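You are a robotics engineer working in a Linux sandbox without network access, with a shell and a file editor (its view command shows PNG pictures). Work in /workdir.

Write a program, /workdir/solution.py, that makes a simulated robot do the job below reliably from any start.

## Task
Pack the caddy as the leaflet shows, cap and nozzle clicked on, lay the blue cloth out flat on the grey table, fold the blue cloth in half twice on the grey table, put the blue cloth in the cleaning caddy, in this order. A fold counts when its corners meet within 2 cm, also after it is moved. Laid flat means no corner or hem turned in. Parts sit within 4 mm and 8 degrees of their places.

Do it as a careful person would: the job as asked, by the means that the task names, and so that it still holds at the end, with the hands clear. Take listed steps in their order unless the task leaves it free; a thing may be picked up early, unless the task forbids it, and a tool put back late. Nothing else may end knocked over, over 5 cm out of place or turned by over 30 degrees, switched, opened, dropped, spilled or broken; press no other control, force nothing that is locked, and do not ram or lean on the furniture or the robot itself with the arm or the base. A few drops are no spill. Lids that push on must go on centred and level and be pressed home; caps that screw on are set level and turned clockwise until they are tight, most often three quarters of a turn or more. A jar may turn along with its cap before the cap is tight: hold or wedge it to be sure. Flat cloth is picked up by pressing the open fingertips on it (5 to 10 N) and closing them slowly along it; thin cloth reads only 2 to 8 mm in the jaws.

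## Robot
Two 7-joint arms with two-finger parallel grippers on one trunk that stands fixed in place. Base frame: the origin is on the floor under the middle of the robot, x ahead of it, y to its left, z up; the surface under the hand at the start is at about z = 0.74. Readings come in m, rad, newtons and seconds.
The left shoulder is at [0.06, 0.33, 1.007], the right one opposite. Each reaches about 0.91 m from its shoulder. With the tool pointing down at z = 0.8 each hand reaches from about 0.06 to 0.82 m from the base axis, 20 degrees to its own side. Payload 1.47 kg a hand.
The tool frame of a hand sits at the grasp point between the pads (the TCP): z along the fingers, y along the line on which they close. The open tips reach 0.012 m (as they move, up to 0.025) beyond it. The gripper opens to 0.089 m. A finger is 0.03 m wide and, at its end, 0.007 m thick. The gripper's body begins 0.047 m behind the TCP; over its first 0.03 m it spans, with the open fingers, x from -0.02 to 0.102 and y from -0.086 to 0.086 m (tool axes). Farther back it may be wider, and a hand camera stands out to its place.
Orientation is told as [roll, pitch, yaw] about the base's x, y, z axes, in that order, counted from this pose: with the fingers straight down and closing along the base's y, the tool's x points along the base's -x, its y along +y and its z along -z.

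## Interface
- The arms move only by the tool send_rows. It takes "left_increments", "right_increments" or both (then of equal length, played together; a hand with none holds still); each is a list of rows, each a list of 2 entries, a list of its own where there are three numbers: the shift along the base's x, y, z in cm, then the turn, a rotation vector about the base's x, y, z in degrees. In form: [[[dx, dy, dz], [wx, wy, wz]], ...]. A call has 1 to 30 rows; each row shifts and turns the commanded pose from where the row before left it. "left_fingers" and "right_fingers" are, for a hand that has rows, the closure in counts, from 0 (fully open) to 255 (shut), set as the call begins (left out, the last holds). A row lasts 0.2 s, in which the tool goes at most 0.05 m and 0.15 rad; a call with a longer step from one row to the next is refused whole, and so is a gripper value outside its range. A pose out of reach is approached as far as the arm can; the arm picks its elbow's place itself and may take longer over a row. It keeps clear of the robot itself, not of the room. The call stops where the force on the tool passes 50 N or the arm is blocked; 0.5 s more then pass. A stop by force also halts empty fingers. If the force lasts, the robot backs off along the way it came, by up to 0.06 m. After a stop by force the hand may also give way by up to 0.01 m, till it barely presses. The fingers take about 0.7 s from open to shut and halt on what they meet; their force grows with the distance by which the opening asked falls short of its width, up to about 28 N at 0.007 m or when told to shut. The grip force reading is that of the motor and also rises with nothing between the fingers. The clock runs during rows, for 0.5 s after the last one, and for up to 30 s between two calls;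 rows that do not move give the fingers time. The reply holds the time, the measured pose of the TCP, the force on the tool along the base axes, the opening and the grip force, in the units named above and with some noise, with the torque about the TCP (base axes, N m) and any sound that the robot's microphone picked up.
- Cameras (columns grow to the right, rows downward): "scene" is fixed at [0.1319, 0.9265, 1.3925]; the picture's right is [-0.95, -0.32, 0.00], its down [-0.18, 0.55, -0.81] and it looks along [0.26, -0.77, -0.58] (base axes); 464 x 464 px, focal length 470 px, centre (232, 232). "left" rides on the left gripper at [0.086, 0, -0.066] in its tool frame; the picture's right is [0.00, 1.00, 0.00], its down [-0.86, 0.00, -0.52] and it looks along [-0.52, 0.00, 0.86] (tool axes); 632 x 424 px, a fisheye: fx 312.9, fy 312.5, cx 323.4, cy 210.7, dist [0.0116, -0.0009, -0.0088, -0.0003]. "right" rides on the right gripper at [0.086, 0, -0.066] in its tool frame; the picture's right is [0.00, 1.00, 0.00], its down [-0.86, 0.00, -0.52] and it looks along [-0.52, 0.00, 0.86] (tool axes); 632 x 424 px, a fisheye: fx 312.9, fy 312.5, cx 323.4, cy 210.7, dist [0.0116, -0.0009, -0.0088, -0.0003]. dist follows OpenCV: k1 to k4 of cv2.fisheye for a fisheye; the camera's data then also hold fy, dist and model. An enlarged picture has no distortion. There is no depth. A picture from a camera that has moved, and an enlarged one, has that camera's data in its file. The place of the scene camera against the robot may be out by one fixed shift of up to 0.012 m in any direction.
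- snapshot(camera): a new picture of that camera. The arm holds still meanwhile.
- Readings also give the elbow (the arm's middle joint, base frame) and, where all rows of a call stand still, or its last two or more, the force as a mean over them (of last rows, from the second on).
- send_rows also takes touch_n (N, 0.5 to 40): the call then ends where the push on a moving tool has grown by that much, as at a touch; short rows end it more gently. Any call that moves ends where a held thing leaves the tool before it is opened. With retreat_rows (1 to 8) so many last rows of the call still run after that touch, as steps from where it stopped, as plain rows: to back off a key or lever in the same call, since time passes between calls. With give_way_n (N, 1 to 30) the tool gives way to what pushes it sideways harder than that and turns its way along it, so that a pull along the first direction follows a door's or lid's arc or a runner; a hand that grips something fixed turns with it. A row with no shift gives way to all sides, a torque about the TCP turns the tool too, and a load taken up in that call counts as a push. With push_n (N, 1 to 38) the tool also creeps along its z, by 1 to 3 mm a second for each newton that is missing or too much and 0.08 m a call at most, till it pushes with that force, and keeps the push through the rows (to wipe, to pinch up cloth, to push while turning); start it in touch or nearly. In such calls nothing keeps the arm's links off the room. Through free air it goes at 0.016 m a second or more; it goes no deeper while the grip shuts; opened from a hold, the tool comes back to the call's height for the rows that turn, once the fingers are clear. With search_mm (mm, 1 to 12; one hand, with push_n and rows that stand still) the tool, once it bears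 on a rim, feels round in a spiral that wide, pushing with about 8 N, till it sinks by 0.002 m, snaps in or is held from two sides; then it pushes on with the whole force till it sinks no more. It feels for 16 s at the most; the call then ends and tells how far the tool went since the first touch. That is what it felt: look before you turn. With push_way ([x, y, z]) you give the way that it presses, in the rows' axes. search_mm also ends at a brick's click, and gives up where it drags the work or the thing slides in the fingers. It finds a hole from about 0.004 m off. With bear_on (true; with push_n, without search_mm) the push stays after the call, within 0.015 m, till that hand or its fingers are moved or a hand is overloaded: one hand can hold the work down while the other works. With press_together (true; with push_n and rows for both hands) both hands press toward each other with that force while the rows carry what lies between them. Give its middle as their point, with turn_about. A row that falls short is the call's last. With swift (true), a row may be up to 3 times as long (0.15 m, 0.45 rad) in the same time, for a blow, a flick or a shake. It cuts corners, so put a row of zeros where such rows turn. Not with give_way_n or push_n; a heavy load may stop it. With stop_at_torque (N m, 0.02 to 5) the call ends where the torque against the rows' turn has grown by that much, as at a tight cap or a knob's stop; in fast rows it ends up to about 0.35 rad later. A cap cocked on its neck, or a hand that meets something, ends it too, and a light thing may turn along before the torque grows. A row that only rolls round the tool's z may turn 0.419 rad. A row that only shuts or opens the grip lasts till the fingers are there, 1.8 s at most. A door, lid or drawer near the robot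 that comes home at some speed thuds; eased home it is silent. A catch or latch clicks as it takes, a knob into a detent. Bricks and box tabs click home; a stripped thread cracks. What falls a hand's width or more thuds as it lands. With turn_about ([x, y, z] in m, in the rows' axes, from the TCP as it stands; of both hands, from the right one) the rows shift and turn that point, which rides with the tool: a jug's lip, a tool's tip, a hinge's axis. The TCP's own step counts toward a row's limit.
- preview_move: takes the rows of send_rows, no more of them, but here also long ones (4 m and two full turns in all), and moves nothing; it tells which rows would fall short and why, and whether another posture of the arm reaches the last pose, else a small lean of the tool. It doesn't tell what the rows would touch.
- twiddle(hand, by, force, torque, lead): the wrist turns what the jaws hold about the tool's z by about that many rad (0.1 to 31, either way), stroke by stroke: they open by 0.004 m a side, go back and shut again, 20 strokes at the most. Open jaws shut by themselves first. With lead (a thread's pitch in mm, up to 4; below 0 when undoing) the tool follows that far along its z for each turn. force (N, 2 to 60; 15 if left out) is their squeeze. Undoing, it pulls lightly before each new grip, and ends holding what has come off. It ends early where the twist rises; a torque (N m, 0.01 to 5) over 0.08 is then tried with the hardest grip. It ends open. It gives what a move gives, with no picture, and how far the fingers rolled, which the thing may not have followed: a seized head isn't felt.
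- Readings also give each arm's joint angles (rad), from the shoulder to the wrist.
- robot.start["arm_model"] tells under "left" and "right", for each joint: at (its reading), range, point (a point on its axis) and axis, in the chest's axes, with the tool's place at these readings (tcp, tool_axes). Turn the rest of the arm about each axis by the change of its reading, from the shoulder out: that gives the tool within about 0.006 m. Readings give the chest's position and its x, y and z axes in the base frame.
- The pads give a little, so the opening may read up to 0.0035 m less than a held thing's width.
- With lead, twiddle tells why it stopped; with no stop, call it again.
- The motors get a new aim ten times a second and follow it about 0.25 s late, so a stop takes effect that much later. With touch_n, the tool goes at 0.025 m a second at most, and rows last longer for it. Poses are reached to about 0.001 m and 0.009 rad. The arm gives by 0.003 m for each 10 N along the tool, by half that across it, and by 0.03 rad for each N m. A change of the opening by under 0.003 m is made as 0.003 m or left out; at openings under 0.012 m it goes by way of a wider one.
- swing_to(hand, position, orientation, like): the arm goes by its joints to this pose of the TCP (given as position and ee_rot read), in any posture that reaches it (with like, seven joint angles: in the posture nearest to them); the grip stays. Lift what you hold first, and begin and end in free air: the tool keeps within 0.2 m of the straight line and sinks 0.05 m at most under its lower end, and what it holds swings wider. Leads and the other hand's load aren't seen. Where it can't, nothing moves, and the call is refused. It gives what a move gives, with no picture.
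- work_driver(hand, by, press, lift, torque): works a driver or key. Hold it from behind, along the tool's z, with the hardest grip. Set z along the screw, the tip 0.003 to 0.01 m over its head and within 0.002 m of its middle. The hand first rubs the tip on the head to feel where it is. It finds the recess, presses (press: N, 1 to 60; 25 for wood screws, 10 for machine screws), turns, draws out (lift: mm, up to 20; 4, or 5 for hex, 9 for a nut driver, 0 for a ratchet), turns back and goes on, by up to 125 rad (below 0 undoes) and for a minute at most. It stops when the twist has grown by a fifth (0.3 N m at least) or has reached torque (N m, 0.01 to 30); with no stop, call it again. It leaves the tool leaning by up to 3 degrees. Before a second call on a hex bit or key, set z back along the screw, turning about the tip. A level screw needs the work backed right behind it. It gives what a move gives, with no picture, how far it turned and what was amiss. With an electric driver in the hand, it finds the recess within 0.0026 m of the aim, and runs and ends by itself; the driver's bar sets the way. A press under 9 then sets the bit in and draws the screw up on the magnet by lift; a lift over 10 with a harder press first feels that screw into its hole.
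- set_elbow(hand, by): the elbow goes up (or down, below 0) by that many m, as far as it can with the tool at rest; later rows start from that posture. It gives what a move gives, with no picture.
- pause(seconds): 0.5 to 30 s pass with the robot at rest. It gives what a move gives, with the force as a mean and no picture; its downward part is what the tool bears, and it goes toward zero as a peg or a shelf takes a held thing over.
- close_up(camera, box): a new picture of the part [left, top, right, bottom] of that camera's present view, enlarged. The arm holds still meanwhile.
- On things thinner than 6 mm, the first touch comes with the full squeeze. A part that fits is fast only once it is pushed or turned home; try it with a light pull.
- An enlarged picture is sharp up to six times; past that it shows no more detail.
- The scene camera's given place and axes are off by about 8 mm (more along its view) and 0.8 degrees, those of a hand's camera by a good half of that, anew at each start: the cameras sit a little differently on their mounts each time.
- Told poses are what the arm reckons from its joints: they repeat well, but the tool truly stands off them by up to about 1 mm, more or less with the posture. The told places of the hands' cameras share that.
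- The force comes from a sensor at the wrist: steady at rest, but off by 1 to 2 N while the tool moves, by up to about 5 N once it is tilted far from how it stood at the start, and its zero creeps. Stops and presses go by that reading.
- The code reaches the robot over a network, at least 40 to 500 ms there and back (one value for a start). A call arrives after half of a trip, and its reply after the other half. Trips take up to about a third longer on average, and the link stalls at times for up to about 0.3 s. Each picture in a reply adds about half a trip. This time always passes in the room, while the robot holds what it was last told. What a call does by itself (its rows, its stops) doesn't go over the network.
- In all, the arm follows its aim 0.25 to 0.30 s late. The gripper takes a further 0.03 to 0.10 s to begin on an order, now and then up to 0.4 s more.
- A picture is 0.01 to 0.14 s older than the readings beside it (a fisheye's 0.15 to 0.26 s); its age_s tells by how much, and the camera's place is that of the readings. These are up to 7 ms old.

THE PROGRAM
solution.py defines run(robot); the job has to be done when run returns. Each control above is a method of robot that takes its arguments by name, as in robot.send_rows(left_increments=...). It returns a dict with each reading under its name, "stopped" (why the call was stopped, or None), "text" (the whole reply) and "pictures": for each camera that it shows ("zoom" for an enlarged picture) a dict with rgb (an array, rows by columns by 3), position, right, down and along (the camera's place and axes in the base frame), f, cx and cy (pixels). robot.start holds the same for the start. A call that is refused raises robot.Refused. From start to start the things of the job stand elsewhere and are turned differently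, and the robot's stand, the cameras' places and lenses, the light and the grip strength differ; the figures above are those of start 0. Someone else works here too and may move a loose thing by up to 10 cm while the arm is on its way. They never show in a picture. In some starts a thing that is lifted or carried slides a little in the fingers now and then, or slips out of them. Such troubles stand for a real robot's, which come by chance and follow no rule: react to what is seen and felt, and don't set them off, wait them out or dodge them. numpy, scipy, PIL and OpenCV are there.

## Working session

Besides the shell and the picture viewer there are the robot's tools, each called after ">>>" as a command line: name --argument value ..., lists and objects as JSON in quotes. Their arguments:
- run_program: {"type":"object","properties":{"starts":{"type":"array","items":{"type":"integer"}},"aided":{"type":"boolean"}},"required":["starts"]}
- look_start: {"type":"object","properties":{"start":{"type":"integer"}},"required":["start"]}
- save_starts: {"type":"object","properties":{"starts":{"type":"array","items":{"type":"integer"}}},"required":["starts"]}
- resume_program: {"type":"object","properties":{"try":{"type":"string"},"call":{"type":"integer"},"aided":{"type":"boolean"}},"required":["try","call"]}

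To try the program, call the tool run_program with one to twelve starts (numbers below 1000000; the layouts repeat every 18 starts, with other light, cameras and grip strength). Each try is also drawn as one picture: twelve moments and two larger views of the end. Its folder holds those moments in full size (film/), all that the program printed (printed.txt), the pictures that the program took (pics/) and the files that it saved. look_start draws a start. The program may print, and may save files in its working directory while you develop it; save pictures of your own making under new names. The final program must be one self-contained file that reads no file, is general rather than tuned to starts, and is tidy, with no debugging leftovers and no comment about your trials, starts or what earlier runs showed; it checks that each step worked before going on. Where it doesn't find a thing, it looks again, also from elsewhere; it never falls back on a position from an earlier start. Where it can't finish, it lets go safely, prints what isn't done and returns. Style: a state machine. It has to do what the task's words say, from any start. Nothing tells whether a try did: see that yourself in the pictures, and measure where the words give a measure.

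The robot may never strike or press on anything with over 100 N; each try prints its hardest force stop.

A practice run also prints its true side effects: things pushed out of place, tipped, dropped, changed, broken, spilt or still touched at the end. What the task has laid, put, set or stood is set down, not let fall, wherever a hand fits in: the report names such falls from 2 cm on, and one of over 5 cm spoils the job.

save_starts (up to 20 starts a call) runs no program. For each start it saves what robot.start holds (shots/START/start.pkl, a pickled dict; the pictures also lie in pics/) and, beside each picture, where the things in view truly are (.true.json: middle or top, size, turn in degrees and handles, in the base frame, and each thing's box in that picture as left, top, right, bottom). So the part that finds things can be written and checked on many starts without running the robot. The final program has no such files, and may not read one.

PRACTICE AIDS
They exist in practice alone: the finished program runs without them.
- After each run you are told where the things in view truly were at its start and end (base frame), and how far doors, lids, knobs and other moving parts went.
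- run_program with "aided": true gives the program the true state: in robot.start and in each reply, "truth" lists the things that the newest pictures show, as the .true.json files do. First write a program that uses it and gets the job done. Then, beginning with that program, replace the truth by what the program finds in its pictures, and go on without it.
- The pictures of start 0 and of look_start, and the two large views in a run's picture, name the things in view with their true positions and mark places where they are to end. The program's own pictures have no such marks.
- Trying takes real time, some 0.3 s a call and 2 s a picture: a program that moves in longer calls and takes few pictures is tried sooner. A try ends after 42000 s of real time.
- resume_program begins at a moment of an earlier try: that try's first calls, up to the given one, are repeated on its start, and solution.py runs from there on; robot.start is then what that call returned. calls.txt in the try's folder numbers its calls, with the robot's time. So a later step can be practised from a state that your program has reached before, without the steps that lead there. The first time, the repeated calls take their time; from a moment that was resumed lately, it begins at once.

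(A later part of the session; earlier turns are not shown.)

```bash
cd /workdir; cat src/a_base.py; cat src/g_pack.py
```

```text
from collections import Counter
from dataclasses import dataclass, replace
from functools import cached_property
from itertools import product

import cv2
import numpy as np
from scipy.ndimage import gaussian_filter1d, maximum_filter1d
from scipy.spatial.transform import Rotation

HANDS = ("left", "right")
SIDE = {"left": 1, "right": -1}
UP = np.array([0.0, 0.0, 1.0])
TOOL_DOWN = np.diag([-1.0, 1.0, -1.0])
FULL_GAP = 0.0887
TABLE, BOARD_TOP, CADDY_TOP, HOLE_FLOOR = 0.74, 0.758, 0.769, 0.745
NEAR_EDGE, FAR_EDGE = 0.2, 0.78


# ---------------------------------------------------------------- geometry

def unit(v):
    v = np.asarray(v, float)
    return v / np.maximum(np.linalg.norm(v, axis=-1, keepdims=True), 1e-12)


def turn(rotvec):
    return cv2.Rodrigues(np.asarray(rotvec, float))[0]


def rotvec(matrix):
    return Rotation.from_matrix(matrix).as_rotvec()


def angle(a, b):
    return float(np.arccos(np.clip(unit(a) @ unit(b), -1.0, 1.0)))


def heading(azimuth):
    return np.array([np.cos(azimuth), np.sin(azimuth), 0.0])


def azimuth_of(v):
    return float(np.arctan2(v[1], v[0]))


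def at_height(point, z):
    return np.array([point[0], point[1], z])


def tool_axes(camera_side, lean=0.0):
    """Fingers down with the camera towards that azimuth; a positive lean lifts the camera."""
    x = heading(camera_side)
    return np.column_stack([x, np.cross(-UP, x), -UP]) @ turn([0.0, lean, 0.0])


def tip_length(gap):
    """How far the fingertips reach beyond the TCP at that opening."""
    return float(np.sqrt(0.055 ** 2 - (gap / 2 - 0.008) ** 2) - 0.0289)


def other(hand):
    return "left" if hand == "right" else "right"


# ---------------------------------------------------------------- the arms

class Arm:
    """Kinematics of one arm, from the model that the robot hands out; it works on many poses at once."""

    def __init__(self, start, hand):
        model = start["arm_model"][hand]
        chest, axes = np.array(start["chest position"]), np.array(start["chest axes"])
        self.zero = np.array(model["at"])
        self.points = np.array(model["point"]) @ axes + chest
        self.axes = unit(np.array(model["axis"]) @ axes)
        self.skews = np.cross(np.eye(3), self.axes[:, None])
        self.tcp = np.array(model["tcp"]) @ axes + chest
        self.tool = Rotation.from_matrix((np.array(model["tool_axes"]) @ axes).T).as_matrix()
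        self.shoulder = self.points[0]
        self.low, self.high = np.array(model["range"]).T
        self.low[[3, 5]], self.high[5] = (0.7, -1.2), 2.7

    def forward(self, q):
        R, t = np.tile(np.eye(3), (len(q), 1, 1)), np.zeros((len(q), 3))
        points, axes = np.empty((2, len(q), 7, 3))
        for i, skew in enumerate(self.skews):
            points[:, i], axes[:, i] = R @ self.points[i] + t, R @ self.axes[i]
            by = (q[:, i] - self.zero[i])[:, None, None]
            R = R @ (np.eye(3) + np.sin(by) * skew + (1 - np.cos(by)) * skew @ skew)
            t = points[:, i] - R @ self.points[i]
        return R @ self.tcp + t, R @ self.tool, points, axes

    def postures(self, p, R):
        """Joint angles for poses, with the elbow up and the wrist bent down; not a number where out of reach."""
        away = p - 0.25 * R[..., 2] - self.shoulder
        q = np.tile([0.0, 0.0, 0.0, 1.9, 0.0, 1.24, 0.0], (len(p), 1))
        q[:, 0] = np.arctan2(away[:, 1], away[:, 0])
        _, tool, _, axes = self.forward(q)
        across = unit(R[..., 1] - R[:, 2:, 1] * (R[..., 2] - UP) / np.minimum(R[:, 2:, 2] - 1, -0.1))
        q[:, 6] = np.arctan2((np.cross(tool[..., 1], across) * axes[:, 6]).sum(1), (tool[..., 1] * across).sum(1))
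        todo = np.flatnonzero(np.linalg.norm(away, axis=1) < 0.73)
        solved = np.zeros(len(p), bool)
        for _ in range(20):
            if not len(todo):
                break
            tcp, tool, points, axes = self.forward(q[todo])
            error = np.c_[p[todo] - tcp, 0.25 * rotvec(R[todo] @ tool.transpose(0, 2, 1)), -0.05 * q[todo, 2]]
            J = np.dstack([np.cross(axes, tcp[:, None] - points), 0.25 * axes, 0 * axes[..., :1]])
            J[:, 2, 6] = 0.05
            step = np.linalg.solve(J @ J.transpose(0, 2, 1) + 2e-4 * np.eye(7), J @ error[..., None])[..., 0]
            q[todo] += step * np.minimum(1.0, 0.6 / (np.abs(step).max(1, keepdims=True) + 1e-9))
            q[:, :6] = np.clip(q[:, :6], self.low[:6], self.high[:6])
            solved[todo] = np.abs(error[:, :6]).max(1) < 5e-4
            todo = todo[~solved[todo]]
        q[:, 6] = (q[:, 6] + np.pi) % (2 * np.pi) - np.pi
        return np.where(solved[:, None], q, np.nan)

    def posture(self, p, R):
        return self.postures(np.array([p], float), np.array([R]))[0]

    def track(self, q, path):
        """The postures that the arm passes through on rows, where it always moves its joints as little as it can."""
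        postures = [q]
        for (p, R), share in product(path, (0.5, 1.0)):
            tcp, tool, points, axes = (a[0] for a in self.forward(postures[-1][None]))
            J = np.c_[np.cross(axes, tcp - points), axes]
            error = share * np.r_[p - tcp, rotvec(R @ tool.T)]
            postures.append(postures[-1] + J @ np.linalg.solve(J.T @ J + 1e-4 * np.eye(6), error))
        return np.array(postures)

    def elbow(self, q):
        return self.forward(q[None])[2][0, 3]

    def spine(self, q):
        """Points along the arm from the shoulder to the hand."""
        joints = self.forward(np.nan_to_num(q))[2]
        return np.concatenate([np.linspace(joints[:, a], joints[:, b], 6, axis=1) for a, b in ((0, 3), (3, 5), (5, 6))], 1)

    def slack(self, q):
        """Room left in the tightest joint, in rad; below zero where the pose can't be held."""
        return np.nan_to_num(np.minimum(q - self.low, self.high - q).min(-1), nan=-1.0)


class Body:
    """Moves the two arms and keeps the newest readings."""

    STEP, TURN = 0.048, 0.145

    def __init__(self, robot):
        self.robot = robot
        self.reading = robot.start
        self.arms = {hand: Arm(robot.start, hand) for hand in HANDS}

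    def call(self, name, **arguments):
        reply = getattr(self.robot, name)(**arguments)
        if "left_position" in reply:
            self.reading = reply
        return reply

    def pose(self, hand):
        R = Rotation.from_euler("xyz", self.reading[hand + "_ee_rot"]).as_matrix() @ TOOL_DOWN
        return np.array(self.reading[hand + "_position"]), R

    def at(self, hand):
        return np.array(self.reading[hand + "_position"])

    def joints(self, hand):
        return np.array(self.reading[hand + "_joint angles"])

    def gap(self, hand):
        return self.reading[hand + "_finger_gap"]

    def force(self, hand):
        return np.array(self.reading[hand + "_force"])

    def follow(self, paths, gaps=None, **options):
        """Plays lists of poses, a row each; gaps sets the jaws' openings as it begins."""
        count = max(len(path) for path in paths.values())
        rows = {}
        for hand, path in paths.items():
            poses = [self.pose(hand)] + list(path) + [path[-1]] * (count - len(path))
            rows[hand] = [[(100 * (b[0] - a[0])).tolist(), np.degrees(rotvec(b[1] @ a[1].T)).tolist()]
                          for a, b in zip(poses, poses[1:])]
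        for first in range(0, count, 30):
            arguments = {hand + "_increments": rows[hand][first:first + 30] for hand in rows}
            for hand, gap in (gaps or {}).items():
                arguments[hand + "_fingers"] = int(np.clip(round(255 * (1 - gap / FULL_GAP)), 0, 255))
            reply = self.call("send_rows", **arguments, **options)
            if reply["stopped"]:
                break
        return reply

    def line(self, start, end, count):
        swing = rotvec(end[1] @ start[1].T)
        return [(start[0] + s * (end[0] - start[0]), turn(s * swing) @ start[1])
                for s in np.arange(1, count + 1) / count]

    def rows_needed(self, start, end, step):
        return max(1, int(np.ceil(max(np.linalg.norm(end[0] - start[0]) / step,
                                      np.linalg.norm(rotvec(end[1] @ start[1].T)) / self.TURN))))

    def through(self, routes, step=STEP):
        """Rows along straight legs through the given poses, the hands keeping pace leg by leg."""
        paths = {hand: [] for hand in routes}
        last = {hand: self.pose(hand) for hand in routes}
        for leg in range(max(len(route) for route in routes.values())):
            ends = {hand: route[min(leg, len(route) - 1)] for hand, route in routes.items()}
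            ends = {hand: (np.asarray(p, float), last[hand][1] if R is None else R) for hand, (p, R) in ends.items()}
            count = max(self.rows_needed(last[hand], ends[hand], step) for hand in routes)
            for hand in routes:
                paths[hand] += self.line(last[hand], ends[hand], count)
            last = ends
        return paths

    def rows_along(self, hand, poses, step=STEP):
        """Rows at an even pace along a chain of poses, keeping its sharp corners."""
        poses = [self.pose(hand)] + poses
        path, kept = [], poses[0]
        for pose, after in zip(poses[1:], poses[2:] + [None]):
            straight = after is not None and angle(pose[0] - kept[0], after[0] - pose[0]) < 0.5
            if not (straight and self.rows_needed(kept, after, step) == 1) and not np.allclose(pose[0], kept[0], atol=1e-6):
                path, kept = path + self.line(kept, pose, self.rows_needed(kept, pose, step)), pose
        return path

    def move(self, hand, p, R=None, gap=None, step=STEP, **options):
        return self.follow(self.through({hand: [(p, R)]}, step), None if gap is None else {hand: gap}, **options)

    def still(self, hands, rows, gaps=None, **options):
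        return self.follow({hand: [self.pose(hand)] * rows for hand in hands}, gaps, **options)

    def way_round(self, hand, p, R, pieces=10):
        """Poses on the way to a pose that keep the joints off their stops."""
        arm, now = self.arms[hand], self.joints(hand)
        goal = arm.posture(p, R)
        if np.isnan(goal[0]):
            return self.line(self.pose(hand), (p, R), pieces)
        shares = np.arange(pieces + 1)[:, None] / pieces
        places, turns, _, _ = arm.forward(now + shares * (goal - now))
        places[:, 2] = self.at(hand)[2] + shares[:, 0] * (p[2] - self.at(hand)[2])
        return list(zip(places[1:-1], turns[1:-1])) + [(p, R)]

    def keeps_posture(self, hand, path):
        """Whether those rows leave the elbow up and the joints off their stops."""
        arm = self.arms[hand]
        passed, usual = arm.track(self.joints(hand), path), arm.posture(*path[-1])
        return np.isnan(usual[0]) or (np.abs(passed[4:, [0, 6]]).max(initial=0) < arm.high[0] - 0.02
                                      and arm.slack(passed[-1]) > min(0.15, arm.slack(usual) - 0.08)
                                      and arm.elbow(passed[-1])[2] > arm.elbow(usual)[2] - 0.1)

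    def swing(self, hand, p, R):
        """Goes by the joints into the usual posture for a pose, and tells whether the robot would."""
        like, orientation = self.arms[hand].posture(p, R), Rotation.from_matrix(R @ TOOL_DOWN).as_euler("xyz")
        try:
            return not np.isnan(like[0]) and not self.call("swing_to", hand=hand, position=np.asarray(p).tolist(),
                                                           orientation=orientation.tolist(), like=like.tolist())["stopped"]
        except self.robot.Refused:
            return False

    def is_at(self, hand, p, R, within=0.003):
        now, turned = self.pose(hand)
        return np.linalg.norm(now - p) < within and np.linalg.norm(rotvec(R @ turned.T)) < 12 * within


# ---------------------------------------------------------------- moving about

class GiveUp(Exception):
    """The job can't be finished; the message says why."""


def overhead(x, y, z=1.16, lean=31):
    """The pose that has the hand's camera over that point; at the usual lean it looks straight down."""
    R = tool_axes(0.0, np.radians(lean))
    return np.array([x, y, z]) - R @ [0.086, 0, -0.066], R


def is_low(R):
    """Whether a hand turned like that sees what is before it at a grazing angle."""
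    return R[2, 2] > -0.62 or R[2, 0] < -0.3


PARKED = {hand: (np.array([0.25, 0.64 * side, 1.02]), tool_axes(0.6 * side)) for hand, side in SIDE.items()}
LOOKOUTS = [(0.42, 0.33), (0.58, 0.2), (0.34, 0.0), (0.42, -0.4), (0.58, -0.15), (0.34, 0.47), (0.52, 0.5), (0.5, -0.58)]


class Worker:
    """What every stage of the job needs: safe travel, looking round, and a count of attempts."""

    def __init__(self, robot):
        self.body = Body(robot)
        self.cameras = Cameras(self.body)
        self.room = Room([arm.shoulder for arm in self.body.arms.values()])
        self.attempts = Counter()

    def attempt(self, what, limit):
        self.attempts[what] += 1
        if self.attempts[what] > limit:
            raise GiveUp(f"could not {what}")
        return self.attempts[what]

    def route(self, hand, p, R, obstacles, load=None, headroom=0.02):
        """Poses from here to there, raised wherever the hand or its load would pass too close over something."""
        way = [self.body.pose(hand)] + self.body.way_round(hand, p, R, 12)
        places, turns = (np.array(column) for column in zip(*way))
        points = np.concatenate(hand_shape(0.03, max(self.body.gap(hand), 0.03) if load is not None else FULL_GAP))
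        points = points if load is None else np.r_[points, load]
        lifts = np.maximum(headroom - obstacles.clearance(places, turns, points, 0.02), 0)
        lifts = np.max([np.roll(np.pad(lifts, 1), by) for by in (-1, 0, 1)], axis=0)[1:-1]
        return list(zip(places + lifts[:, None] * UP, turns)) + [(p, R)]

    def change_posture(self, hand, p, R):
        """Lifts the hand well clear and swings the arm into its usual posture on the way to a pose."""
        def aloft(p, R):
            places = np.linspace(at_height(p, 1.02), [0.42, 0.25 * SIDE[hand], 1.02], 6)
            arm = self.body.arms[hand]
            return places[np.minimum(arm.slack(arm.postures(places, np.array([R] * 6))), 0.25).argmax()], R

        here, turned = self.body.pose(hand)
        if here[2] < 1.0:
            self.body.follow(self.body.through({hand: [(at_height(here, max(here[2], 0.93)), None), aloft(here, turned)]}))
        self.body.swing(hand, *aloft(p, R))

    def path_to(self, hand, p, R, obstacles, load):
        path = self.body.rows_along(hand, self.route(hand, p, R, obstacles, load)) + [(p, R)] * 2
        if self.body.keeps_posture(hand, path):
            return path
        self.change_posture(hand, p, R)
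        return self.body.rows_along(hand, self.route(hand, p, R, obstacles, load)) + [(p, R)] * 2

    def travel(self, goals, load=None, but=(), gaps=None):
        """Takes hands to poses clear of everything known, and tells whether they got there."""
< truncated lines 332-462 >
... set(self.room.parts) - self.room.packed - {seen.part}:
            if ruled_out(self.room.parts[part], view, seen):
                del self.room.parts[part]

    def plan(self):
        patience = 1 - min(self.attempts[f"move the {self.part.name} on"], 3) / 3
        return Planner(self.body, self.room, self.part, self.failed).plan(self.room.parts[self.part], patience)

    def reach_for_part(self):
        """Brings a hand before the part and has a close look; goes on when the plan still holds after it."""
        self.attempt(f"reach the {self.part.name}", 16)
        expected, trip = self.room.parts[self.part], self.plan()
        if trip is None:
            hand = "left" if expected.centre[1] > 0 else "right"
            goal = self.viewpoint(hand, expected.centre)
        else:
            hand, goal = trip.hand, (stand_off(trip.pick.p, trip.pick.R), trip.pick.R)
        self.park(other(hand))
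        if not self.travel({hand: goal}, gaps={hand: FULL_GAP}) and trip is not None:
            self.failed.append((hand, trip.pick.p, trip.pick.R))
            return self.reach_for_part
        seen = self.see_part(hand, expected)
        if seen is None:
            self.false_leads.append(expected.centre)
            self.failed += [(hand, trip.pick.p, trip.pick.R)] if trip else []
            return self.find_part
        self.room.parts[self.part] = seen
        if self.is_seated(seen):
            return self.note_packed
        self.trip = self.plan()
        if self.trip is None:
            return self.make_room if seen.score else self.reach_for_part
        pick = self.trip.pick
        ready = seen.score and self.trip.hand == hand and self.body.is_at(hand, stand_off(pick.p, pick.R), pick.R, 0.035)
        return self.grasp_part if ready else self.reach_for_part

    def viewpoint(self, hand, point):
        """An easy pose from which the hand's camera has that point near the middle of its picture."""
        arm = self.body.arms[hand]
        R = np.array([tool_axes(azimuth, lean) for azimuth in np.arange(12) * np.pi / 6 for lean in (0.15, 0.5)])
        p = at_height(point, max(point[2], TABLE + 0.03)) - 0.12 * R[..., 2]
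        q = arm.postures(p, R)
        effort = np.nan_to_num(np.abs(q - self.body.joints(hand)).sum(1))
        best = np.argmax(np.minimum(arm.slack(q), 0.4) - 0.02 * effort)
        return p[best], R[best]

    def make_room(self):
        """Pushes the board a little away from a part that lies too close to it for a finger."""
        placed, board = self.room.parts[self.part], self.room.slabs.get(BOARD)
        self.attempt(f"get at the {self.part.name}", 3)
        beside = board is not None and (np.abs(board.own(placed.centre)[:2]) < BOARD.outline[2, :2] + 0.05).all()
        if not beside or placed.centre[2] - placed.part.rise(placed.axis) > TABLE + 0.006:
            return self.find_part
        x, y, _ = board.own(placed.centre)
        obstacles, arm = Obstacles(self.room.heights()), self.body.arms["left"]
        ways = list(product((-1, 1), (0.025, 0.05), (0, np.pi)))
        along = np.array([y + way * (placed.part.length / 2 + apart) for way, apart, _ in ways])
        p = np.array([at_height(board.place([np.sign(x) * 0.056, own, 0]), TABLE + 0.032) for own in along])
        R = np.array([tool_axes(board.yaw + np.pi / 2 + flip) for _, _, flip in ways])
        clear = obstacles.clearance(p, R, np.concatenate(hand_shape(0, 0)), 0.0025) > 0
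        merit = np.minimum(arm.slack(arm.postures(p, R)), 0.3) - np.abs(along - y) + clear - 5 * np.abs(along) ** 2
        p, R, push = p[merit.argmax()], R[merit.argmax()], -np.sign(x) * heading(board.yaw)
        self.park("right")
        self.travel({"left": (p + 0.035 * UP, R)}, gaps={"left": 0})
        if not self.body.move("left", p, R, step=0.005, touch_n=4)["stopped"]:
            self.body.move("left", p + 0.026 * push, R, step=0.005, touch_n=15)
        self.body.follow(self.body.through({"left": [(p, R), (p + 0.06 * UP, R)]}))
        return self.find_part

    def is_seated(self, placed):
        seat = seat_of(placed.part, self.room)
        return np.linalg.norm(placed.centre - seat.centre) < 0.005 and angle(placed.axis, seat.axis) < 0.12

    def holds_part(self):
        width = self.trip.grip.width(self.part)
        return 0.7 * width < self.body.gap(self.trip.hand) < width + 0.003

    def grasp_part(self):
        hand, pick, placed = self.trip.hand, self.trip.pick, self.room.parts[self.part]
        self.attempt(f"pick up the {self.part.name}", 9)
        before = pick.p - 0.03 * pick.R[:, 2]
        self.body.follow(self.body.through({hand: [(stand_off(pick.p, pick.R), pick.R), (before, None)]}, 0.015),
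                         {hand: pick.opening})
        self.body.move(hand, pick.p, pick.R, step=0.005, touch_n=4)
        if self.body.is_at(hand, pick.p, pick.R, 0.0025):
            self.body.still([hand], 1, {hand: 0})
            if self.holds_part():
                p, R = self.body.pose(hand)
                self.held = Placed(self.part, (placed.centre - p) @ R * [1, 0, 1], unit(placed.axis @ R * [1, 0, 1]))
                return self.carry_part
        self.failed.append((hand, pick.p, pick.R))
        self.let_go(hand, pick.opening)
        return self.reach_for_part

    def let_go(self, hand, opening):
        p, R = self.body.pose(hand)
        self.body.still([hand], 1, {hand: opening})
        self.body.follow(self.body.through({hand: [(p - 0.03 * R[:, 2], R), (stand_off(p, R, 0.01), R)]}, 0.015))

    def in_hand(self):
        p, R = self.body.pose(self.trip.hand)
        return Placed(self.part, p + R @ self.held.centre, R @ self.held.axis)

    def pose_for(self, target, R):
        """The tool pose, turned as little as may be from R, that has the held part at the target."""
        axis = R @ self.held.axis
        R = turn(unit(np.cross(axis, target.axis)) * angle(axis, target.axis)) @ R
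        return target.centre - R @ self.held.centre, R

    def carry_to(self, p, R):
        return self.travel({self.trip.hand: (p, R)}, self.held.rings(8).reshape(-1, 3), but=(self.part,))

    def carry_part(self):
        """Takes the part before its seat or over its stopover; a low hand first has a look at the seat from above."""
        trip, hand = self.trip, self.trip.hand
        self.attempt(f"carry the {self.part.name}", 14)
        if trip.final and is_low(trip.place.R):
            R = tool_axes(azimuth_of(np.cross(UP, trip.place.R[:, 1])), 0.35)
            mouth = trip.target.at(ENTRY[self.part])
            arrived = self.carry_to(mouth - R @ [0.05, 0, 0.12], R)
            if arrived and self.holds_part() and not self.see_seat(self.cameras.look(hand, mouth, 0.075)):
                return self.find_seat
        target = seat_of(self.part, self.room) if trip.final else trip.target
        p, R = self.pose_for(target, trip.place.R)
        goal = stand_off(p, R, ENTRY[self.part] + 0.02) if trip.final else p + 0.03 * UP
        arrived = self.holds_part() and self.carry_to(goal, R)
        if not self.holds_part():
            return self.part_dropped
        if not arrived:
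            self.failed.append((hand, trip.place.p, trip.place.R))
            return self.replan_carry
        return self.aim_part if trip.final else self.set_part_down

    def replan_carry(self):
        """Finds another end for the trip; a part that won't go in is put down, to be taken afresh."""
        to_seat = self.attempts[f"seat the {self.part.name}"] % 3 != 2 and self.base_is_packed()
        trip = Planner(self.body, self.room, self.part, self.failed).onward(self.trip, to_seat)
        if trip is None:
            raise GiveUp(f"found nowhere to put the {self.part.name}")
        self.trip = trip
        return self.carry_part

    def base_is_packed(self):
        return self.part not in BASES or BASES[self.part][0] in self.room.packed

    def part_dropped(self):
        self.room.parts[self.part] = Placed(self.part, at_height(self.in_hand().centre, TABLE + self.part.radius), heading(0))
        self.false_leads, self.held = [], None
        return self.find_part

    def feel_down(self, hand, p, R):
        """Lowers the hand towards a pose till it meets something, and tells how far above the pose that was."""
        self.body.move(hand, p - 0.002 * UP, R, step=0.003, touch_n=3)
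        return self.body.at(hand)[2] - p[2]

    def press(self, hand, force, rows, **options):
        """Bears down with that force, and notes the click of a part that goes home."""
        reply = self.body.still([hand], rows, push_n=force, push_way=[0, 0, -1], **options)
        self.clicked |= any(sound in reply["text"] for sound in ("snap", "click"))

    def set_part_down(self):
        hand, target = self.trip.hand, self.trip.target
        self.attempts[f"move the {self.part.name} on"] += 1
        p, R = self.pose_for(target, self.trip.place.R)
        self.body.move(hand, p + 0.012 * UP, R, step=0.01)
        if self.feel_down(hand, p, R) < -0.0015:
            self.press(hand, 2, 2)
        self.release()
        return self.reach_for_part if self.base_is_packed() else self.next_part

    def release(self):
        self.room.parts[self.part], self.held = self.in_hand(), None
        self.let_go(self.trip.hand, self.trip.place.opening)

    def see_held(self, view):
        """Finds how the part sits in the fingers by now: it can only have slid and turned along the pads."""
        (p, R), expected = view.tool, self.in_hand()
        turns = np.array([R[:, 1] / 0.002, np.cross(expected.axis, R[:, 1]) / 0.015])
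        seen = fit_outline(expected, view, R.T / [[0.0015], [0.0002], [0.0015]], turns)
        if seen.score > 0.45:
            self.held = Placed(self.part, (seen.centre - p) @ R, seen.axis @ R)
        return seen

    def see_seat(self, view):
        """Finds the caddy, or the bottle that takes the part, where it was expected."""
        hidden = self.room.hides(view) | self.in_hand().cover(view)
        laid = fit_slab(self.room.slabs[CADDY], view, hidden)
        if laid.score > 0.55:
            self.room.lay(laid)
        if self.part not in BASES:
            return laid.score > 0.55
        base = fit_outline(self.room.parts[BASES[self.part][0]], view, UP[None] / 0.0005, np.eye(3)[:2] / 0.01,
                           floor=CADDY_TOP + 0.003, hidden=self.in_hand().cover(view))
        if base.score > 0.5:
            self.room.parts[base.part] = base
        return base.score > 0.5 or laid.score > 0.55 and shows_shoulder(base, view)

    def aim_part(self):
        """Looks at the part in the hand and at its seat, which may have been moved meanwhile."""
        hand, seat = self.trip.hand, seat_of(self.part, self.room)
        view = self.cameras.look(hand, np.concatenate([seat.rings(), self.in_hand().rings()]), 0.035)
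        self.see_held(view)
        return self.seat_part if is_low(view.tool[1]) or self.see_seat(view) else self.find_seat

    def find_seat(self):
        """Looks for the caddy from high up; a bottle that has left it is no longer counted as packed."""
        hand = self.trip.hand
        self.attempt(f"see where the {self.part.name} goes", 6)
        self.carry_to(*overhead(*self.room.slabs[CADDY].centre[:2], 1.2))
        view = self.cameras.look(hand)
        if self.see_slab(CADDY, view) and self.part in BASES and not shows_shoulder(self.room.parts[BASES[self.part][0]], view):
            self.room.packed.discard(BASES[self.part][0])
        return self.replan_carry if self.holds_part() else self.part_dropped

    def seat_part(self):
        """Feels the part into its place, searching round where it lands on the rim, and presses a push fit home."""
        hand, seat, entry = self.trip.hand, seat_of(self.part, self.room), ENTRY[self.part]
        tries, pushed_on = self.attempt(f"seat the {self.part.name}", 7), self.part in BASES
        p, R = self.pose_for(seat, self.trip.place.R)
        above = p + (entry + 0.004) * UP
        self.body.follow(self.body.through({hand: [(above + 0.008 * UP, R), (above, None), (above, None)]}, 0.02))
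        if not self.holds_part():
            return self.part_dropped

        def on_rim():
            return not self.clicked and self.body.at(hand)[2] - p[2] > 0.7 * entry

        self.clicked = False
        met = self.feel_down(hand, p, R) > -0.0012 or not pushed_on
        if met and self.part is NOZZLE:
            self.push_home(hand)
        if met and on_rim():
            self.press(hand, 36 if pushed_on else 8, 3, search_mm=5)
        if met and pushed_on:
            self.push_home(hand)
        elif met and self.body.at(hand)[2] - p[2] > 0.0015:
            self.press(hand, 5, 2)
        if not met or on_rim():
            self.body.move(hand, above + 0.015 * UP, R, step=0.01)
            self.failed += [(hand, self.trip.place.p, self.trip.place.R)] * (tries > 1)
            return self.find_seat
        self.release()
        return self.check_seat

    def push_home(self, hand):
        """Pushes hard unless the part has clicked already, and takes the load off again."""
        if not self.clicked:
            self.press(hand, 37, 6)
        if self.body.force(hand)[2] > 5:
            self.press(hand, 2, 2)

    def check_seat(self):
        hand, seat = self.trip.hand, seat_of(self.part, self.room)
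        self.body.still([hand], 1, {hand: FULL_GAP})
        seen = self.see_seated(self.cameras.look(hand, seat.rings(), 0.04))
        if seen is None:
            return self.reach_for_part
        self.room.parts[self.part] = seen
        return self.note_packed

    def note_packed(self):
        if self.part in BASES and not self.clicked:
            return self.press_home
        self.room.packed.add(self.part)
        self.clicked = False
        return self.next_part

    def press_home(self):
        """Presses on the top of a part that hasn't clicked yet with one of the shut fingers."""
        hand, placed, arm = "right", self.room.parts[self.part], self.body.arms["right"]
        self.attempt(f"click the {self.part.name} on", 3)
        R = np.array([tool_axes(azimuth) for azimuth in np.arange(12) * np.pi / 6])
        p = placed.at(self.part.length) + tip_length(0) * UP + 0.0035 * R[..., 1] * (self.part is NOZZLE)
        q = arm.postures(p, R)
        best = np.argmax(np.minimum(arm.slack(q), 0.4) - 0.03 * np.nan_to_num(np.abs(q - self.body.joints(hand)).sum(1)))
        p, R = p[best], R[best]
        self.park("left")
        self.body.move(hand, self.body.at(hand) + 0.02 * UP)
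        if self.travel({hand: (p + 0.03 * UP, R)}, gaps={hand: 0}):
            self.body.move(hand, p + 0.008 * UP, R, step=0.01)
            if self.feel_down(hand, p - 0.003 * UP, R) > 0:
                self.press(hand, 38, 5)
                self.clicked = True
        self.body.move(hand, p + 0.04 * UP, R, step=0.02)
        self.trip = replace(self.trip, hand=hand)
        return self.check_seat
```

```bash
cd /workdir; cat exp/c1.py exp/c2.py src/dev.py src/dev2.py; cat lc.sh; cat t/vs.py; cat t/ed.py
```

```text
def ti(v): return np.round(1000*np.asarray(v)).astype(int)
def CT():
    t=truth('blue cloth'); return (np.array(t['own_corners']),t) if t else (None,None)
def cloth_line():
    C,t=CT()
    if C is None: return ''
    d=lambda i,j:np.linalg.norm(C[i]-C[j]); sp=max(d(i,j) for i in range(4) for j in range(4))
    s='open %.2f top %d '%(t['lies_open'],1000*(t['top_z']-.74))
    if sp<.1: m=at_height(C.mean(0),C[:,2].min()); return s+'SPREAD xy %d 3d %d %s at %s'%(1000*max(np.linalg.norm((p-q)[:2]) for p in C for q in C),1000*sp,ti(C-m).tolist(),ti(m))
    for a,b,c,e in((0,3,1,2),(0,1,3,2)):
        if d(a,b)+d(c,e)<.15: return s+'MISS %d %d %s %s'%(1000*d(a,b),1000*d(c,e),ti(C[b]-C[a]),ti(C[e]-C[c]))
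    return s+'C %s'%ti(C-[0,0,.74]).tolist()
def cerr(c):
    C,t=CT()
    if c is None: return 'None'
    if C is None: return '?'
    e=np.linalg.norm((C-c.point)[:,:2],axis=1); return ('C%d%s'%(e.argmin(),ti(c.point-C[e.argmin()])[:2]) if e.min()<.025 else '--')+' s%.2f'%c.score
wrap(Folder,'see_corner',lambda s,r,h,*a:say('      corner',h,cerr(r),'#%d'%_N[0]))
def _quad(s,q,*a): say('      quad',None if q is None else 'len %s dents %s tips %s %s'%(ti(q.lengths),ti(q.dents),ti(np.linalg.norm(q.tips-q.points,axis=1)),[cerr(Corner(p,0,0,0))[:-6] for p in q.points]),'#%d'%_N[0])
wrap(Folder,'look_at_folded',_quad)
def _pm(s,r,o,l,rr,way):
    if r>-1: say('      pair %.2f way %d'%(r,way),cerr(l),'/',cerr(rr),'hem %d'%(way*(o['left'].index_of(l.point)-o['left'].index_of(rr.point))%len(o['left'].points)))
wrap(Folder,'pair_merit',_pm)
wrap(Folder,'holds_cloth',lambda s,r,hs:say('      holds',[(h[0],round(1000*s.body.gap(h),1),round(float(s.body.at(h)[2]),4)) for h in hs]))
wrap(ClothPlanner,'strip_place',lambda s,r,*a:say('      strip',r.middle-.087*r.out,'turn %d'%np.degrees(azimuth_of(-r.out))))
wrap(Folder,'stowing',lambda s,r,*a:say('      stow way %d own %s cam %d'%(np.degrees(azimuth_of(r[1])),np.sign(s.room.slabs[CADDY].own(s.room.slabs[CADDY].centre+r[1]))[:2],np.degrees(azimuth_of(r[0][-1][1][:,0])))))
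CLOTHLIM=[4,260]
def drive2(job,state,stop=None):
    try:
        while state and state.__name__!=stop:
            b=job.body; n=state.__name__
            if n=='after_packing': job.t0=b.reading['time_s']
            if hasattr(job,'t0'):
                say('#%d t=%.0f real=%.0f %s'%(_N[0],b.reading['time_s'],time.time()-_T0,n.upper()),'gaps %.1f %.1f apart %d'%(1000*b.gap('left'),1000*b.gap('right'),1000*np.linalg.norm(b.at('left')-b.at('right'))),cloth_line())
                if b.reading['time_s']-job.t0>CLOTHLIM[1] or job.attempts['find two corners of the cloth']>CLOTHLIM[0]: raise GiveUp('dev limit')
            else:
                h=job.trip.hand if job.trip else 'left'
                say('#%d t=%.1f real=%.0f %s %s | %s %s gap %.1f'%(_N[0],b.reading['time_s'],time.time()-_T0,n.upper(),getattr(job.part,'name',''),h[0],b.at(h),1000*b.gap(h)))
                if b.reading['time_s']>LIMIT[0] or sum(job.attempts.values())>LIMIT[1] or any(v>LIMIT[2] for k,v in job.attempts.items() if k.startswith('find')): raise GiveUp('dev limit %s'%dict(job.attempts))
            state=state()
    except GiveUp as e: say('GIVEUP',e); print('GIVEUP',e)
    finally: pickle.dump(_VIEWS,open('views.pkl','wb'))
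    print(len(job.room.packed),'packed',len(job.done),'done t=%.0f'%job.body.reading['time_s'],cloth_line()[:60])
class ClothOnly(Folder):
    def next_part(self): return self.after_packing
wrap(Outline,'square_corner',lambda s,r,*a:say('      square',cerr(r),'#%d'%_N[0]))
def rep(j,tag): say('      REP',tag,'gap %.1f z %.3f'%(1000*j.body.gap('right'),j.body.at('right')[2]),cloth_line())
VARS=[('corner',.088,.030,.004,0),('corner',.07,.021,0,0),('side',.052,.016,0,0),('side',.06,.03,.006,0),('closed',.08,.026,.004,0),('corner',.08,.026,0,1)]
ORDER=[18,19,20,21,22,23,24,28,29,31,32,34]
class J(ClothOnly):
    def take_folded(self):
        kind,gap,depth,final,low=VARS[ORDER.index(START)%6]; say('      variant',kind,gap,depth,final,low); b=self.body; h='right'
        corner=self.quad.corner(self.stack_side*(-1 if kind=='closed' else 1)); caddy=self.room.slabs[CADDY]; tray=caddy.place(CADDY.pockets[0].mean(0))
        diag=corner.outward
        if kind=='side':
            out=self.quad.normal(self.open_side); along=corner.edges[np.abs(corner.edges@out).argmin()]; lean=turn(np.radians(6)*np.cross(UP,out)); cam=along
            held=corner.point+depth*along-(gap-.012)*out
        else: out=diag; lean=np.eye(3); cam=diag; held=corner.point-depth*diag
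        centre=corner.point-.124*diag; tail=corner.point-.248*diag; d0=unit(at_height(held-tail,0)); L=np.linalg.norm((held-tail)[:2]); opts=[]
        for c,x,y in product((1,-1),repeat=3):
            way=unit(caddy.place([x,y,0])-caddy.centre); T=turn((azimuth_of(way)-azimuth_of(diag))*UP); R=lean@tool_axes(azimuth_of(c*cam)); R1=T@tool_axes(azimuth_of(c*cam))
            p=by_tip(at_height(corner.point+depth*along+.005*out,TABLE+.0003),R,gap,out) if kind=='side' else at_height(held,TABLE+.0003+tip_length(gap))
            end=tray+T@(held-centre)+.012*way; d=T@d0; z=.773+L; zl=.808 if kind=='side' else .8
            route=[(p,R),(at_height(held-.5*L*d0,z+.04),R)]+[(at_height(end+t*d,zz),R1) for t,zz in[(-L-.024,z+.04),(-L-.024,z),(-L+.005,z-.025),(-L+.06,z-.06),(-.03,zl+.025),(0,zl)]]
            opts.append((route,T,y,way))
        eases=self.planner().ease([{h:o[0]} for o in opts],.06); route,T,y,way=opts[int(np.argmax(eases+np.array([.1*(o[2]>0) for o in opts])*(eases>.05)))]; say('      eases',eases.round(2),y)
        self.travel({'left':overhead(*LOOKOUTS[0])}); self.hover({h:route[0]}); self.see_corner(h,corner); p,R=route[0]
        self.go({h:[(p+.06*UP,R),(p+.012*UP,R),(p+.003*UP,R)]},.025,gap); self.go({h:[(p-.001*UP,R)]*3},push_n=5)
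        if kind=='side':
            for s in(2/3,1/3): self.shift([h],[-gap/6*out],gap=s*gap,push_n=5)
            self.shift([h],[-.004*out+.001*UP]*2,gap=final)
        else: b.still([h],2,{h:final},push_n=5)
        rep(self,'pinched')
        self.go({h:[(b.at(h)+.03*UP,R),(at_height(held-.33*L*d0,.78+.58*L),R),route[1]]},.03); rep(self,'up')
        b.follow({h:b.rows_along(h,b.way_round(h,*route[2]),.035)}); b.still([h],2); rep(self,'over'); zoom(b,'scene',b.at(h)-.1*UP,60)
        self.go({h:route[2:]},.025); rep(self,'in')
        if kind=='side': self.shift([h],[.042*T@out,.045*T@out+.03*UP,.045*T@out+.07*UP],.025,.05)
        elif low:
            self.go({h:[(at_height(b.at(h),.774),None)]},.01)
            for g in(.02,.035,.05): b.still([h],1,{h:g})
            self.shift([h],[.04*UP,.1*UP],.02)
        else: self.shift([h],[.01*way,.01*way+.03*UP,.01*way+.08*UP],.025,.06)
        rep(self,'released'); Q=tray+.012*way+T@(self.quad.corner(self.stack_side).point-centre)*(1-.016/.124)
        self.outline(h,at_height(Q,.745),.07); q=at_height(Q,.778); R=tool_axes(azimuth_of(way)); R=R if R[:,0]@route[-1][1][:,0]>0 else tool_axes(azimuth_of(-way))
        self.go({h:[(q+.06*UP,R),(q+.04*UP,None),(q,None),(q,None),(q+.1*UP,None)]},.02,0); rep(self,'patted')
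        self.travel({h:overhead(*tray[:2],1.08,20)},gaps={h:FULL_GAP}); self.outline(h,tray,.17); rep(self,'end')
def experiment(robot):
    j=J(robot); j.attempts['make room for the cloth']=1; drive2(j,j.look_round)

# ---- dev helpers
import time, pickle, traceback
np.set_printoptions(precision=4,suppress=True,linewidth=220)
_LOG=open('log.txt','w'); _T0=time.time(); _N=[0]; _CALLS=[]; _LAST=[None]
def say(*a):
    print(*a,file=_LOG); _LOG.flush()
_call=Body.call
def _logged(self,name,**k):
    r=_call(self,name,**k); _N[0]+=1; _LAST[0]=r
    _CALLS.append((_N[0],name,k,{a:b for a,b in r.items() if a not in('pictures',)},None))
    if r.get('stopped'): say('   #%d %s STOP %s'%(_N[0],name,r['stopped'][:110]))
    extra=[l for l in r['text'].split('\n') if not l.startswith(('left_','right_','chest','time_s','left joints','right joints','taken')) and 'of its own' not in l and 'stops so far' not in l and l[:40]!=(r.get('stopped') or '')[:40] and l.strip()]
    if extra: say('   #%d %s TEXT %s'%(_N[0],name,' | '.join(extra)[:300]))
    return r
Body.call=_logged
def show(b,tag,hands=HANDS):
    r=b.reading
    say('#%d t=%.1f real=%.0f %s'%(_N[0],r['time_s'],time.time()-_T0,tag),*['| %s %s F%s gap %.4f gf %.0f'%(h[0],r[h+'_position'],r[h+'_force'],r[h+'_finger_gap'],r[h+'_grip_force']) for h in hands])
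def truth(name,r=None):
    for t in (r or _LAST[0]).get('truth',[]):
        if t['name']==name and 'centre' in t: return t
def zoom(b,cam,point,half):
    v=View(b.robot.start['pictures'][cam]); u=v.pixels(point)
    if cam!='scene':
        p0,R0=np.array(b.robot.start[cam+'_position']),Rotation.from_euler('xyz',b.robot.start[cam+'_ee_rot']).as_matrix()@TOOL_DOWN
        p,R=b.pose(cam); u=v.pixels(p0+R0@R.T@(np.asarray(point)-p))
    H,W=v.rgb.shape[:2]; u=np.clip(u,half,[W-half,H-half])
    return b.call('close_up',camera=cam,box=[int(u[0]-half),int(u[1]-half),int(u[0]+half),int(u[1]+half)])
def dump(): pickle.dump(_CALLS,open('calls.pkl','wb'))
import os
START=int(os.getcwd().split('start')[-1].split('_')[0])
def layout(robot):
    c=truth('blue cloth',robot.start)['centre']
    C=[[0.446,-0.007],[0.441,0.025],[0.444,-0.023],[0.359,-0.024],[0.41,0.029],[0.45,0.09],[0.413,-0.066],[0.484,-0.026],[0.444,-0.012],[0.418,0.067],[0.441,0.042],[0.369,-0.01],[0.493,-0.031],[0.392,-0.056],[0.391,0.142],[0.462,0.008],[0.454,-0.088],[0.444,-0.077]]
    return int(np.argmin(np.linalg.norm(np.array(C)-c[:2],axis=1)))
def run(robot):
    try: experiment(robot)
    except Exception: say(traceback.format_exc()); print(traceback.format_exc()[-300:])
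    dump()

# ---- dev wrappers
TN={SPRAY:'screen spray',BLOWER:'air blower',CAP:'spray cap',NOZZLE:'blower nozzle',BRUSH:'keyboard brush'}
def mm(v): return np.round(1000*np.asarray(v),1)
def err(p):
    t=truth(TN[p.part]) if p is not None else None
    if p is None: return 'None'
    return '%s s%.2f %s t%.1f'%(p.part.name,p.score,p.centre,np.degrees(p.tilt))+(' ERR%s T%d'%(mm(p.centre-t['centre']),t['tilt']) if t else '')
_VIEWS=[]
def wrap(cls,name,after):
    f=getattr(cls,name)
    def g(self,*a,**k):
        r=f(self,*a,**k); after(self,r,*a,**k); return r
    g.__name__=name; setattr(cls,name,g)
def hold(h): return 'az%d ln%d c%.2f o%d'%(np.degrees(azimuth_of(np.cross(UP,h.R[:,1])))%360,np.degrees(np.arctan2(h.R[2,0],-h.R[2,2])),h.cost,1000*h.opening)
def trip(t): return 'NO PLAN' if t is None else '%s g%d/%d %.2f: %s > %s'%(t.hand,np.degrees(t.grip.slant),1000*t.grip.height,t.cost,hold(t.pick),hold(t.place))+(' FINAL' if t.final else ' @%.2f,%.2f'%tuple(t.target.centre[:2]))
wrap(Packer,'plan',lambda s,r:say('      plan',trip(r)))
wrap(Packer,'see_part',lambda s,r,*a:say('      see',err(r)))
_sh=Packer.see_held
def _see_held(s,v):
    n=s.in_hand(); r=_sh(s,v); say('      held nominal',err(n),'| fit',err(r),'d_tool',mm((r.centre-n.centre)@v.tool[1]),'dang %.1f'%np.degrees(angle(r.axis,n.axis))); return r
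Packer.see_held=_see_held
wrap(Packer,'press',lambda s,r,h,f,*a,**k:say('      press',f,k,'z %.4f'%s.body.at(h)[2],'F',s.body.force(h),'gap %.1f'%(1000*s.body.gap(h)),s.clicked,(truth(TN[s.part]) or {}).get('centre')))
wrap(Worker,'change_posture',lambda s,r,h,*a:say('      change_posture',h,s.body.at(h),s.body.joints(h)))
def _seat(s,r,v):
    t=truth('cleaning caddy'); l=s.room.slabs[CADDY]; line='      seat %s caddy s%.2f'%(r,l.score)
    if t and s.part in HOLES: line+=' hole ERR%s'%mm(l.place([*HOLES[s.part][:2],0])-Laid(CADDY,at_height(t['centre'],.769),np.radians(t['yaw'])).place([*HOLES[s.part][:2],0]))
    if s.part in BASES: line+=' base '+err(s.room.parts[BASES[s.part][0]])
    say(line)
wrap(Packer,'see_seat',_seat)
wrap(Packer,'feel_down',lambda s,r,h,*a:say('      down %.1f'%(1000*r),'F',s.body.force(h)))
wrap(Packer,'is_seated',lambda s,r,p:say('      seated',r,err(p),'off',mm(p.centre-seat_of(p.part,s.room).centre)) if np.linalg.norm(p.centre-seat_of(p.part,s.room).centre)<.05 else None)
wrap(Worker,'see_slab',lambda s,r,slab,v:say('      slab',slab.colour,r,*([s.room.slabs[slab].centre,round(np.degrees(s.room.slabs[slab].yaw)),'%.2f'%s.room.slabs[slab].score] if r else [])))
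wrap(Worker,'see_parts',lambda s,r,v:say('      parts',' | '.join(err(p) for k,p in s.room.parts.items() if k not in s.room.packed)))
wrap(Cameras,'calibrate',lambda s,r,h:say('      calib',h,mm(s.mounts[h][:3]),np.degrees(s.mounts[h][3:]).round(2),'met %.2f'%r[1],s.greys[h]))
def _travel(s,r,goals,*a,**k):
    for h,(p,R) in goals.items():
        if not r: say('      NOT ARRIVED',h,mm(s.body.at(h)-p),'q',s.body.joints(h),'want',s.body.arms[h].posture(p,R))
wrap(Worker,'travel',_travel)
def _look(s,v,h,*a,**k): _VIEWS.append((_N[0],h,v.tool,v.gap,s.mounts[h],s.greys[h],_LAST[0].get('truth')))
wrap(Cameras,'look',_look)
LIMIT=[480,70,4]
def drive(job,state):
    try:
        while state:
            h=job.trip.hand if getattr(job,'trip',None) else 'left'; b=job.body
            say('#%d t=%.1f real=%.0f %s %s | %s %s gap %.1f'%(_N[0],b.reading['time_s'],time.time()-_T0,state.__name__.upper(),getattr(job.part,'name',''),h[0],b.at(h),1000*b.gap(h)))
            if b.reading['time_s']>LIMIT[0] or sum(job.attempts.values())>LIMIT[1] or any(v>LIMIT[2] for k,v in job.attempts.items() if k.startswith('find')): raise GiveUp('dev limit %s'%dict(job.attempts))
            state=state()
    except GiveUp as e: say('GIVEUP',e); print('GIVEUP',e)
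    finally: pickle.dump(_VIEWS,open('views.pkl','wb'))
#!/bin/bash
# lc.sh run [from] [lines] [cols]
sed -n "/${2:-AFTER_PACKING}/,\$p" runs/$1/log.txt | grep -v "slab\|calib\|the force on the tool changed" | head -${3:-70} | sed -E 's/ real=[0-9]+//; s/, /,/g; s/ +/ /g; s/(0\.[0-9]{3})[0-9]/\1/g' | cut -c1-${4:-170}
exec(open('/workdir/t/ld.py').read())
# vs.py cols size run:n,n ...
cols,size=int(sys.argv[1]),int(sys.argv[2]); ims=[]
for a in sys.argv[3:]:
    run,ns=a.split(':'); V=views(run); keys=sorted(V)
    for n in ns.split(','):
        n=int(n); n=keys[n] if n<0 else n
        if n not in V: print('no',n,keys); continue
        v,T=V[n]; im=plain(v,size); k=size/max(v.size)
        for i,c in enumerate(T.get('blue cloth',{}).get('own_corners',[])):
            q=v.pixels(c)*k; cv2.circle(im,(int(q[0]),int(q[1])),2,(0,0,255),-1); cv2.putText(im,str(i),(int(q[0])+3,int(q[1])-3),0,.4,(0,255,255))
        ims.append(label(im,run[4:].replace('start','')+':%d'%n))
tile(ims,cols)
def sub(f,a,b,n=1):
    s=open(f).read(); assert s.count(a)>=1,(f,a); open(f,'w').write(s.replace(a,b) if n==0 else s.replace(a,b,n))
def func(f,name,new):
    """replace a def (method or function) by new text"""
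    import re
    s=open(f).read(); m=re.search(r'^( *)def %s\('%name,s,re.M); assert m,(f,name); ind=len(m.group(1)); lines=s[m.start():].split('\n'); k=1
    while k<len(lines) and (not lines[k].strip() or len(lines[k])-len(lines[k].lstrip())>ind): k+=1
    while not lines[k-1].strip(): k-=1
    open(f,'w').write(s[:m.start()]+new.strip('\n')+'\n'+'\n'.join(lines[k:]))
A,B,C,D,E,F,G,H=['/workdir/src/'+n+'.py' for n in('a_base','b_sight','c_parts','d_room','e_plan','f_cloth','g_pack','h_fold')]
```

```bash
cd /workdir; sed -n 66,205p src/g_pack.py
```

```text
        return self.body.rows_along(hand, self.route(hand, p, R, obstacles, load)) + [(p, R)] * 2

    def travel(self, goals, load=None, but=(), gaps=None):
        """Takes hands to poses clear of everything known, and tells whether they got there."""
        goals = {hand: goal for hand, goal in goals.items() if not self.body.is_at(hand, *goal)}
        if goals:
            obstacles = Obstacles(self.room.heights(but))
            paths = {hand: self.path_to(hand, *goal, obstacles, load) for hand, goal in goals.items()}
            if self.body.follow(paths, gaps)["stopped"]:
                return False
        for hand, goal in goals.items():
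            if not self.body.is_at(hand, *goal, 0.005) and self.body.is_at(hand, *goal, 0.03):
                self.body.move(hand, *goal)
        return all(self.body.is_at(hand, *goal, 0.005) for hand, goal in goals.items())

    def park(self, hand):
        if not self.body.is_at(hand, *PARKED[hand], 0.03):
            self.travel({hand: PARKED[hand]}, gaps={hand: FULL_GAP})

    def look_down_on(self, x, y):
        hand = "left" if y >= 0 else "right"
        if SIDE[hand] * self.body.at(other(hand))[1] > -0.3 or abs(y) < 0.1:
            self.park(other(hand))
        self.travel({hand: overhead(x, y)}, gaps={hand: FULL_GAP})
        return self.cameras.look(hand)

    def see_slab(self, slab, view):
        """Finds the caddy or the board anew in a wide view; what is packed in the caddy moves with it."""
        rough = spot_slab(slab, view, self.room)
        laid = fit_slab(rough, view, self.room.hides(view))
        if rough.score > 0.45 and laid.score > 0.55:
            self.room.lay(laid)
        return rough.score > 0.45 and laid.score > 0.55

    def see_parts(self, view):
        """Notes where the loose parts are, and gives all their sightings."""
        found = [matches[0] for matches in sightings(set(PARTS) - self.room.packed, view, self.room)]
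        for placed in sorted(found, key=lambda placed: merit(placed) - self.room.doubt(placed)):
            if merit(placed) - self.room.doubt(placed) > 0.3:
                self.room.parts[placed.part] = placed
        return found


# ---------------------------------------------------------------- packing the caddy

class Packer(Worker):
    """The states that take the five parts to their places, in the leaflet's order."""

    def __init__(self, robot):
        super().__init__(robot)
        self.part = self.trip = self.held = None
        self.failed, self.false_leads, self.clicked = [], [], False

    def look_round(self):
        """Learns how the cameras sit and finds the caddy, the board, the parts and the cloth."""
        self.travel({hand: overhead(0.57, 0.22 * side) for hand, side in SIDE.items()}, gaps=dict.fromkeys(HANDS, FULL_GAP))
        far = {hand: self.cameras.calibrate(hand)[0] for hand in HANDS}
        self.travel({"left": overhead(*LOOKOUTS[0]), "right": overhead(*LOOKOUTS[3])})
        near = {hand: self.cameras.look(hand) for hand in HANDS}
        for slab, hand in ((CADDY, "right"), (BOARD, "left")):
            any(self.see_slab(slab, view) for view in (near[hand], far[hand], far[other(hand)]))
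        for view in (*near.values(), *far.values()):
            self.room.see_cloth(view)
        self.see_parts(far["left"])
        self.see_parts(near["left"])
        return self.next_part if CADDY in self.room.slabs else self.find_caddy

    def find_caddy(self):
        x, y = LOOKOUTS[(2 + self.attempt("find the caddy", 6)) % len(LOOKOUTS)]
        return self.next_part if self.see_slab(CADDY, self.look_down_on(x, y)) else self.find_caddy

    def next_part(self):
        part = next((part for part in PARTS if part not in self.room.packed), None)
        if part is not self.part:
            self.part, self.failed, self.false_leads = part, [], []
        if part is None:
            return self.after_packing
        return self.reach_for_part if part is SPRAY and part in self.room.parts else self.find_part

    def find_part(self):
        """Looks from above, first near where the part was last seen and then from elsewhere."""
        last = self.room.parts.get(self.part)
        near = np.array(LOOKOUTS[0]) if last is None else last.centre[:2]
        self.attempt(f"find the {self.part.name}", 8)

        def promise(placed):
            return merit(placed) - 0.2 * sum(np.linalg.norm((placed.centre - lead)[:2]) < 0.02 for lead in self.false_leads)

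        for x, y in sorted(LOOKOUTS, key=lambda lookout: np.linalg.norm(lookout - near)):
            view = self.look_down_on(x, y)
            self.see_slab(BOARD if y > 0 else CADDY, view)
            self.room.see_cloth(view)
            leads = [placed for placed in self.see_parts(view) if placed.part is self.part and promise(placed) > 0.33]
            if leads:
                self.room.parts[self.part] = max(
                    leads, key=lambda placed: promise(placed) - min(np.linalg.norm(placed.centre[:2] - near), 0.3))
                return self.reach_for_part
        self.false_leads = []
        return self.find_part

    def see_seated(self, view):
        """The part at its place in the caddy, if that is what the picture shows."""
        seat = seat_of(self.part, self.room)
        laid = fit_slab(self.room.slabs[CADDY], view, self.room.hides(view) | seat.cover(view))
        if laid.score > 0.55:
            self.room.lay(laid)
        seen = fit_outline(seat_of(self.part, self.room), view, np.eye(3) / 0.003, np.eye(3)[:2] / 0.02,
                           floor=CADDY_TOP + 0.003)
        return seen if seen.score > 0.4 and self.is_seated(seen) else None

    def see_part(self, hand, expected):
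        """The exact place of the part, looked for where it should be and then in the whole view."""
        for points in (expected.rings(), None):
            view = self.cameras.look(hand, points, 0.025)
            if np.linalg.norm(expected.centre - seat_of(self.part, self.room).centre) < 0.045:
                seen = self.see_seated(view)
                if seen is not None:
                    return seen
            rivals = {self.part, CAP} if self.part is SPRAY else {self.part}
            leads = [m for m in sightings(rivals, view, self.room, expected.centre) if m[0].part is self.part]
            leads = leads[:3] + [by_edges(expected, view)] * (points is not None)
            places = [(pin_down(matches, view, self.room), matches[0].score) for matches in leads if matches]
            best, _ = max(places, key=lambda pair: pair[0].score + 1.5 * pair[1], default=(None, 0))
            if best is not None and best.score > self.part.fair_fit:
                self.see_surroundings(view, best)
                return best if points is not None else replace(best, score=0.0)
        return None

    def see_surroundings(self, view, seen):
        """Sets right what a close view of a part shows of the board and of the other loose parts."""
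        if BOARD in self.room.slabs:
            laid = fit_slab(self.room.slabs[BOARD], view, seen.cover(view))
            if laid.score > 0.5:
                self.room.lay(laid)
        for part in set(self.room.parts) - self.room.packed - {seen.part}:
            if ruled_out(self.room.parts[part], view, seen):
                del self.room.parts[part]

    def plan(self):
        patience = 1 - min(self.attempts[f"move the {self.part.name} on"], 3) / 3
```

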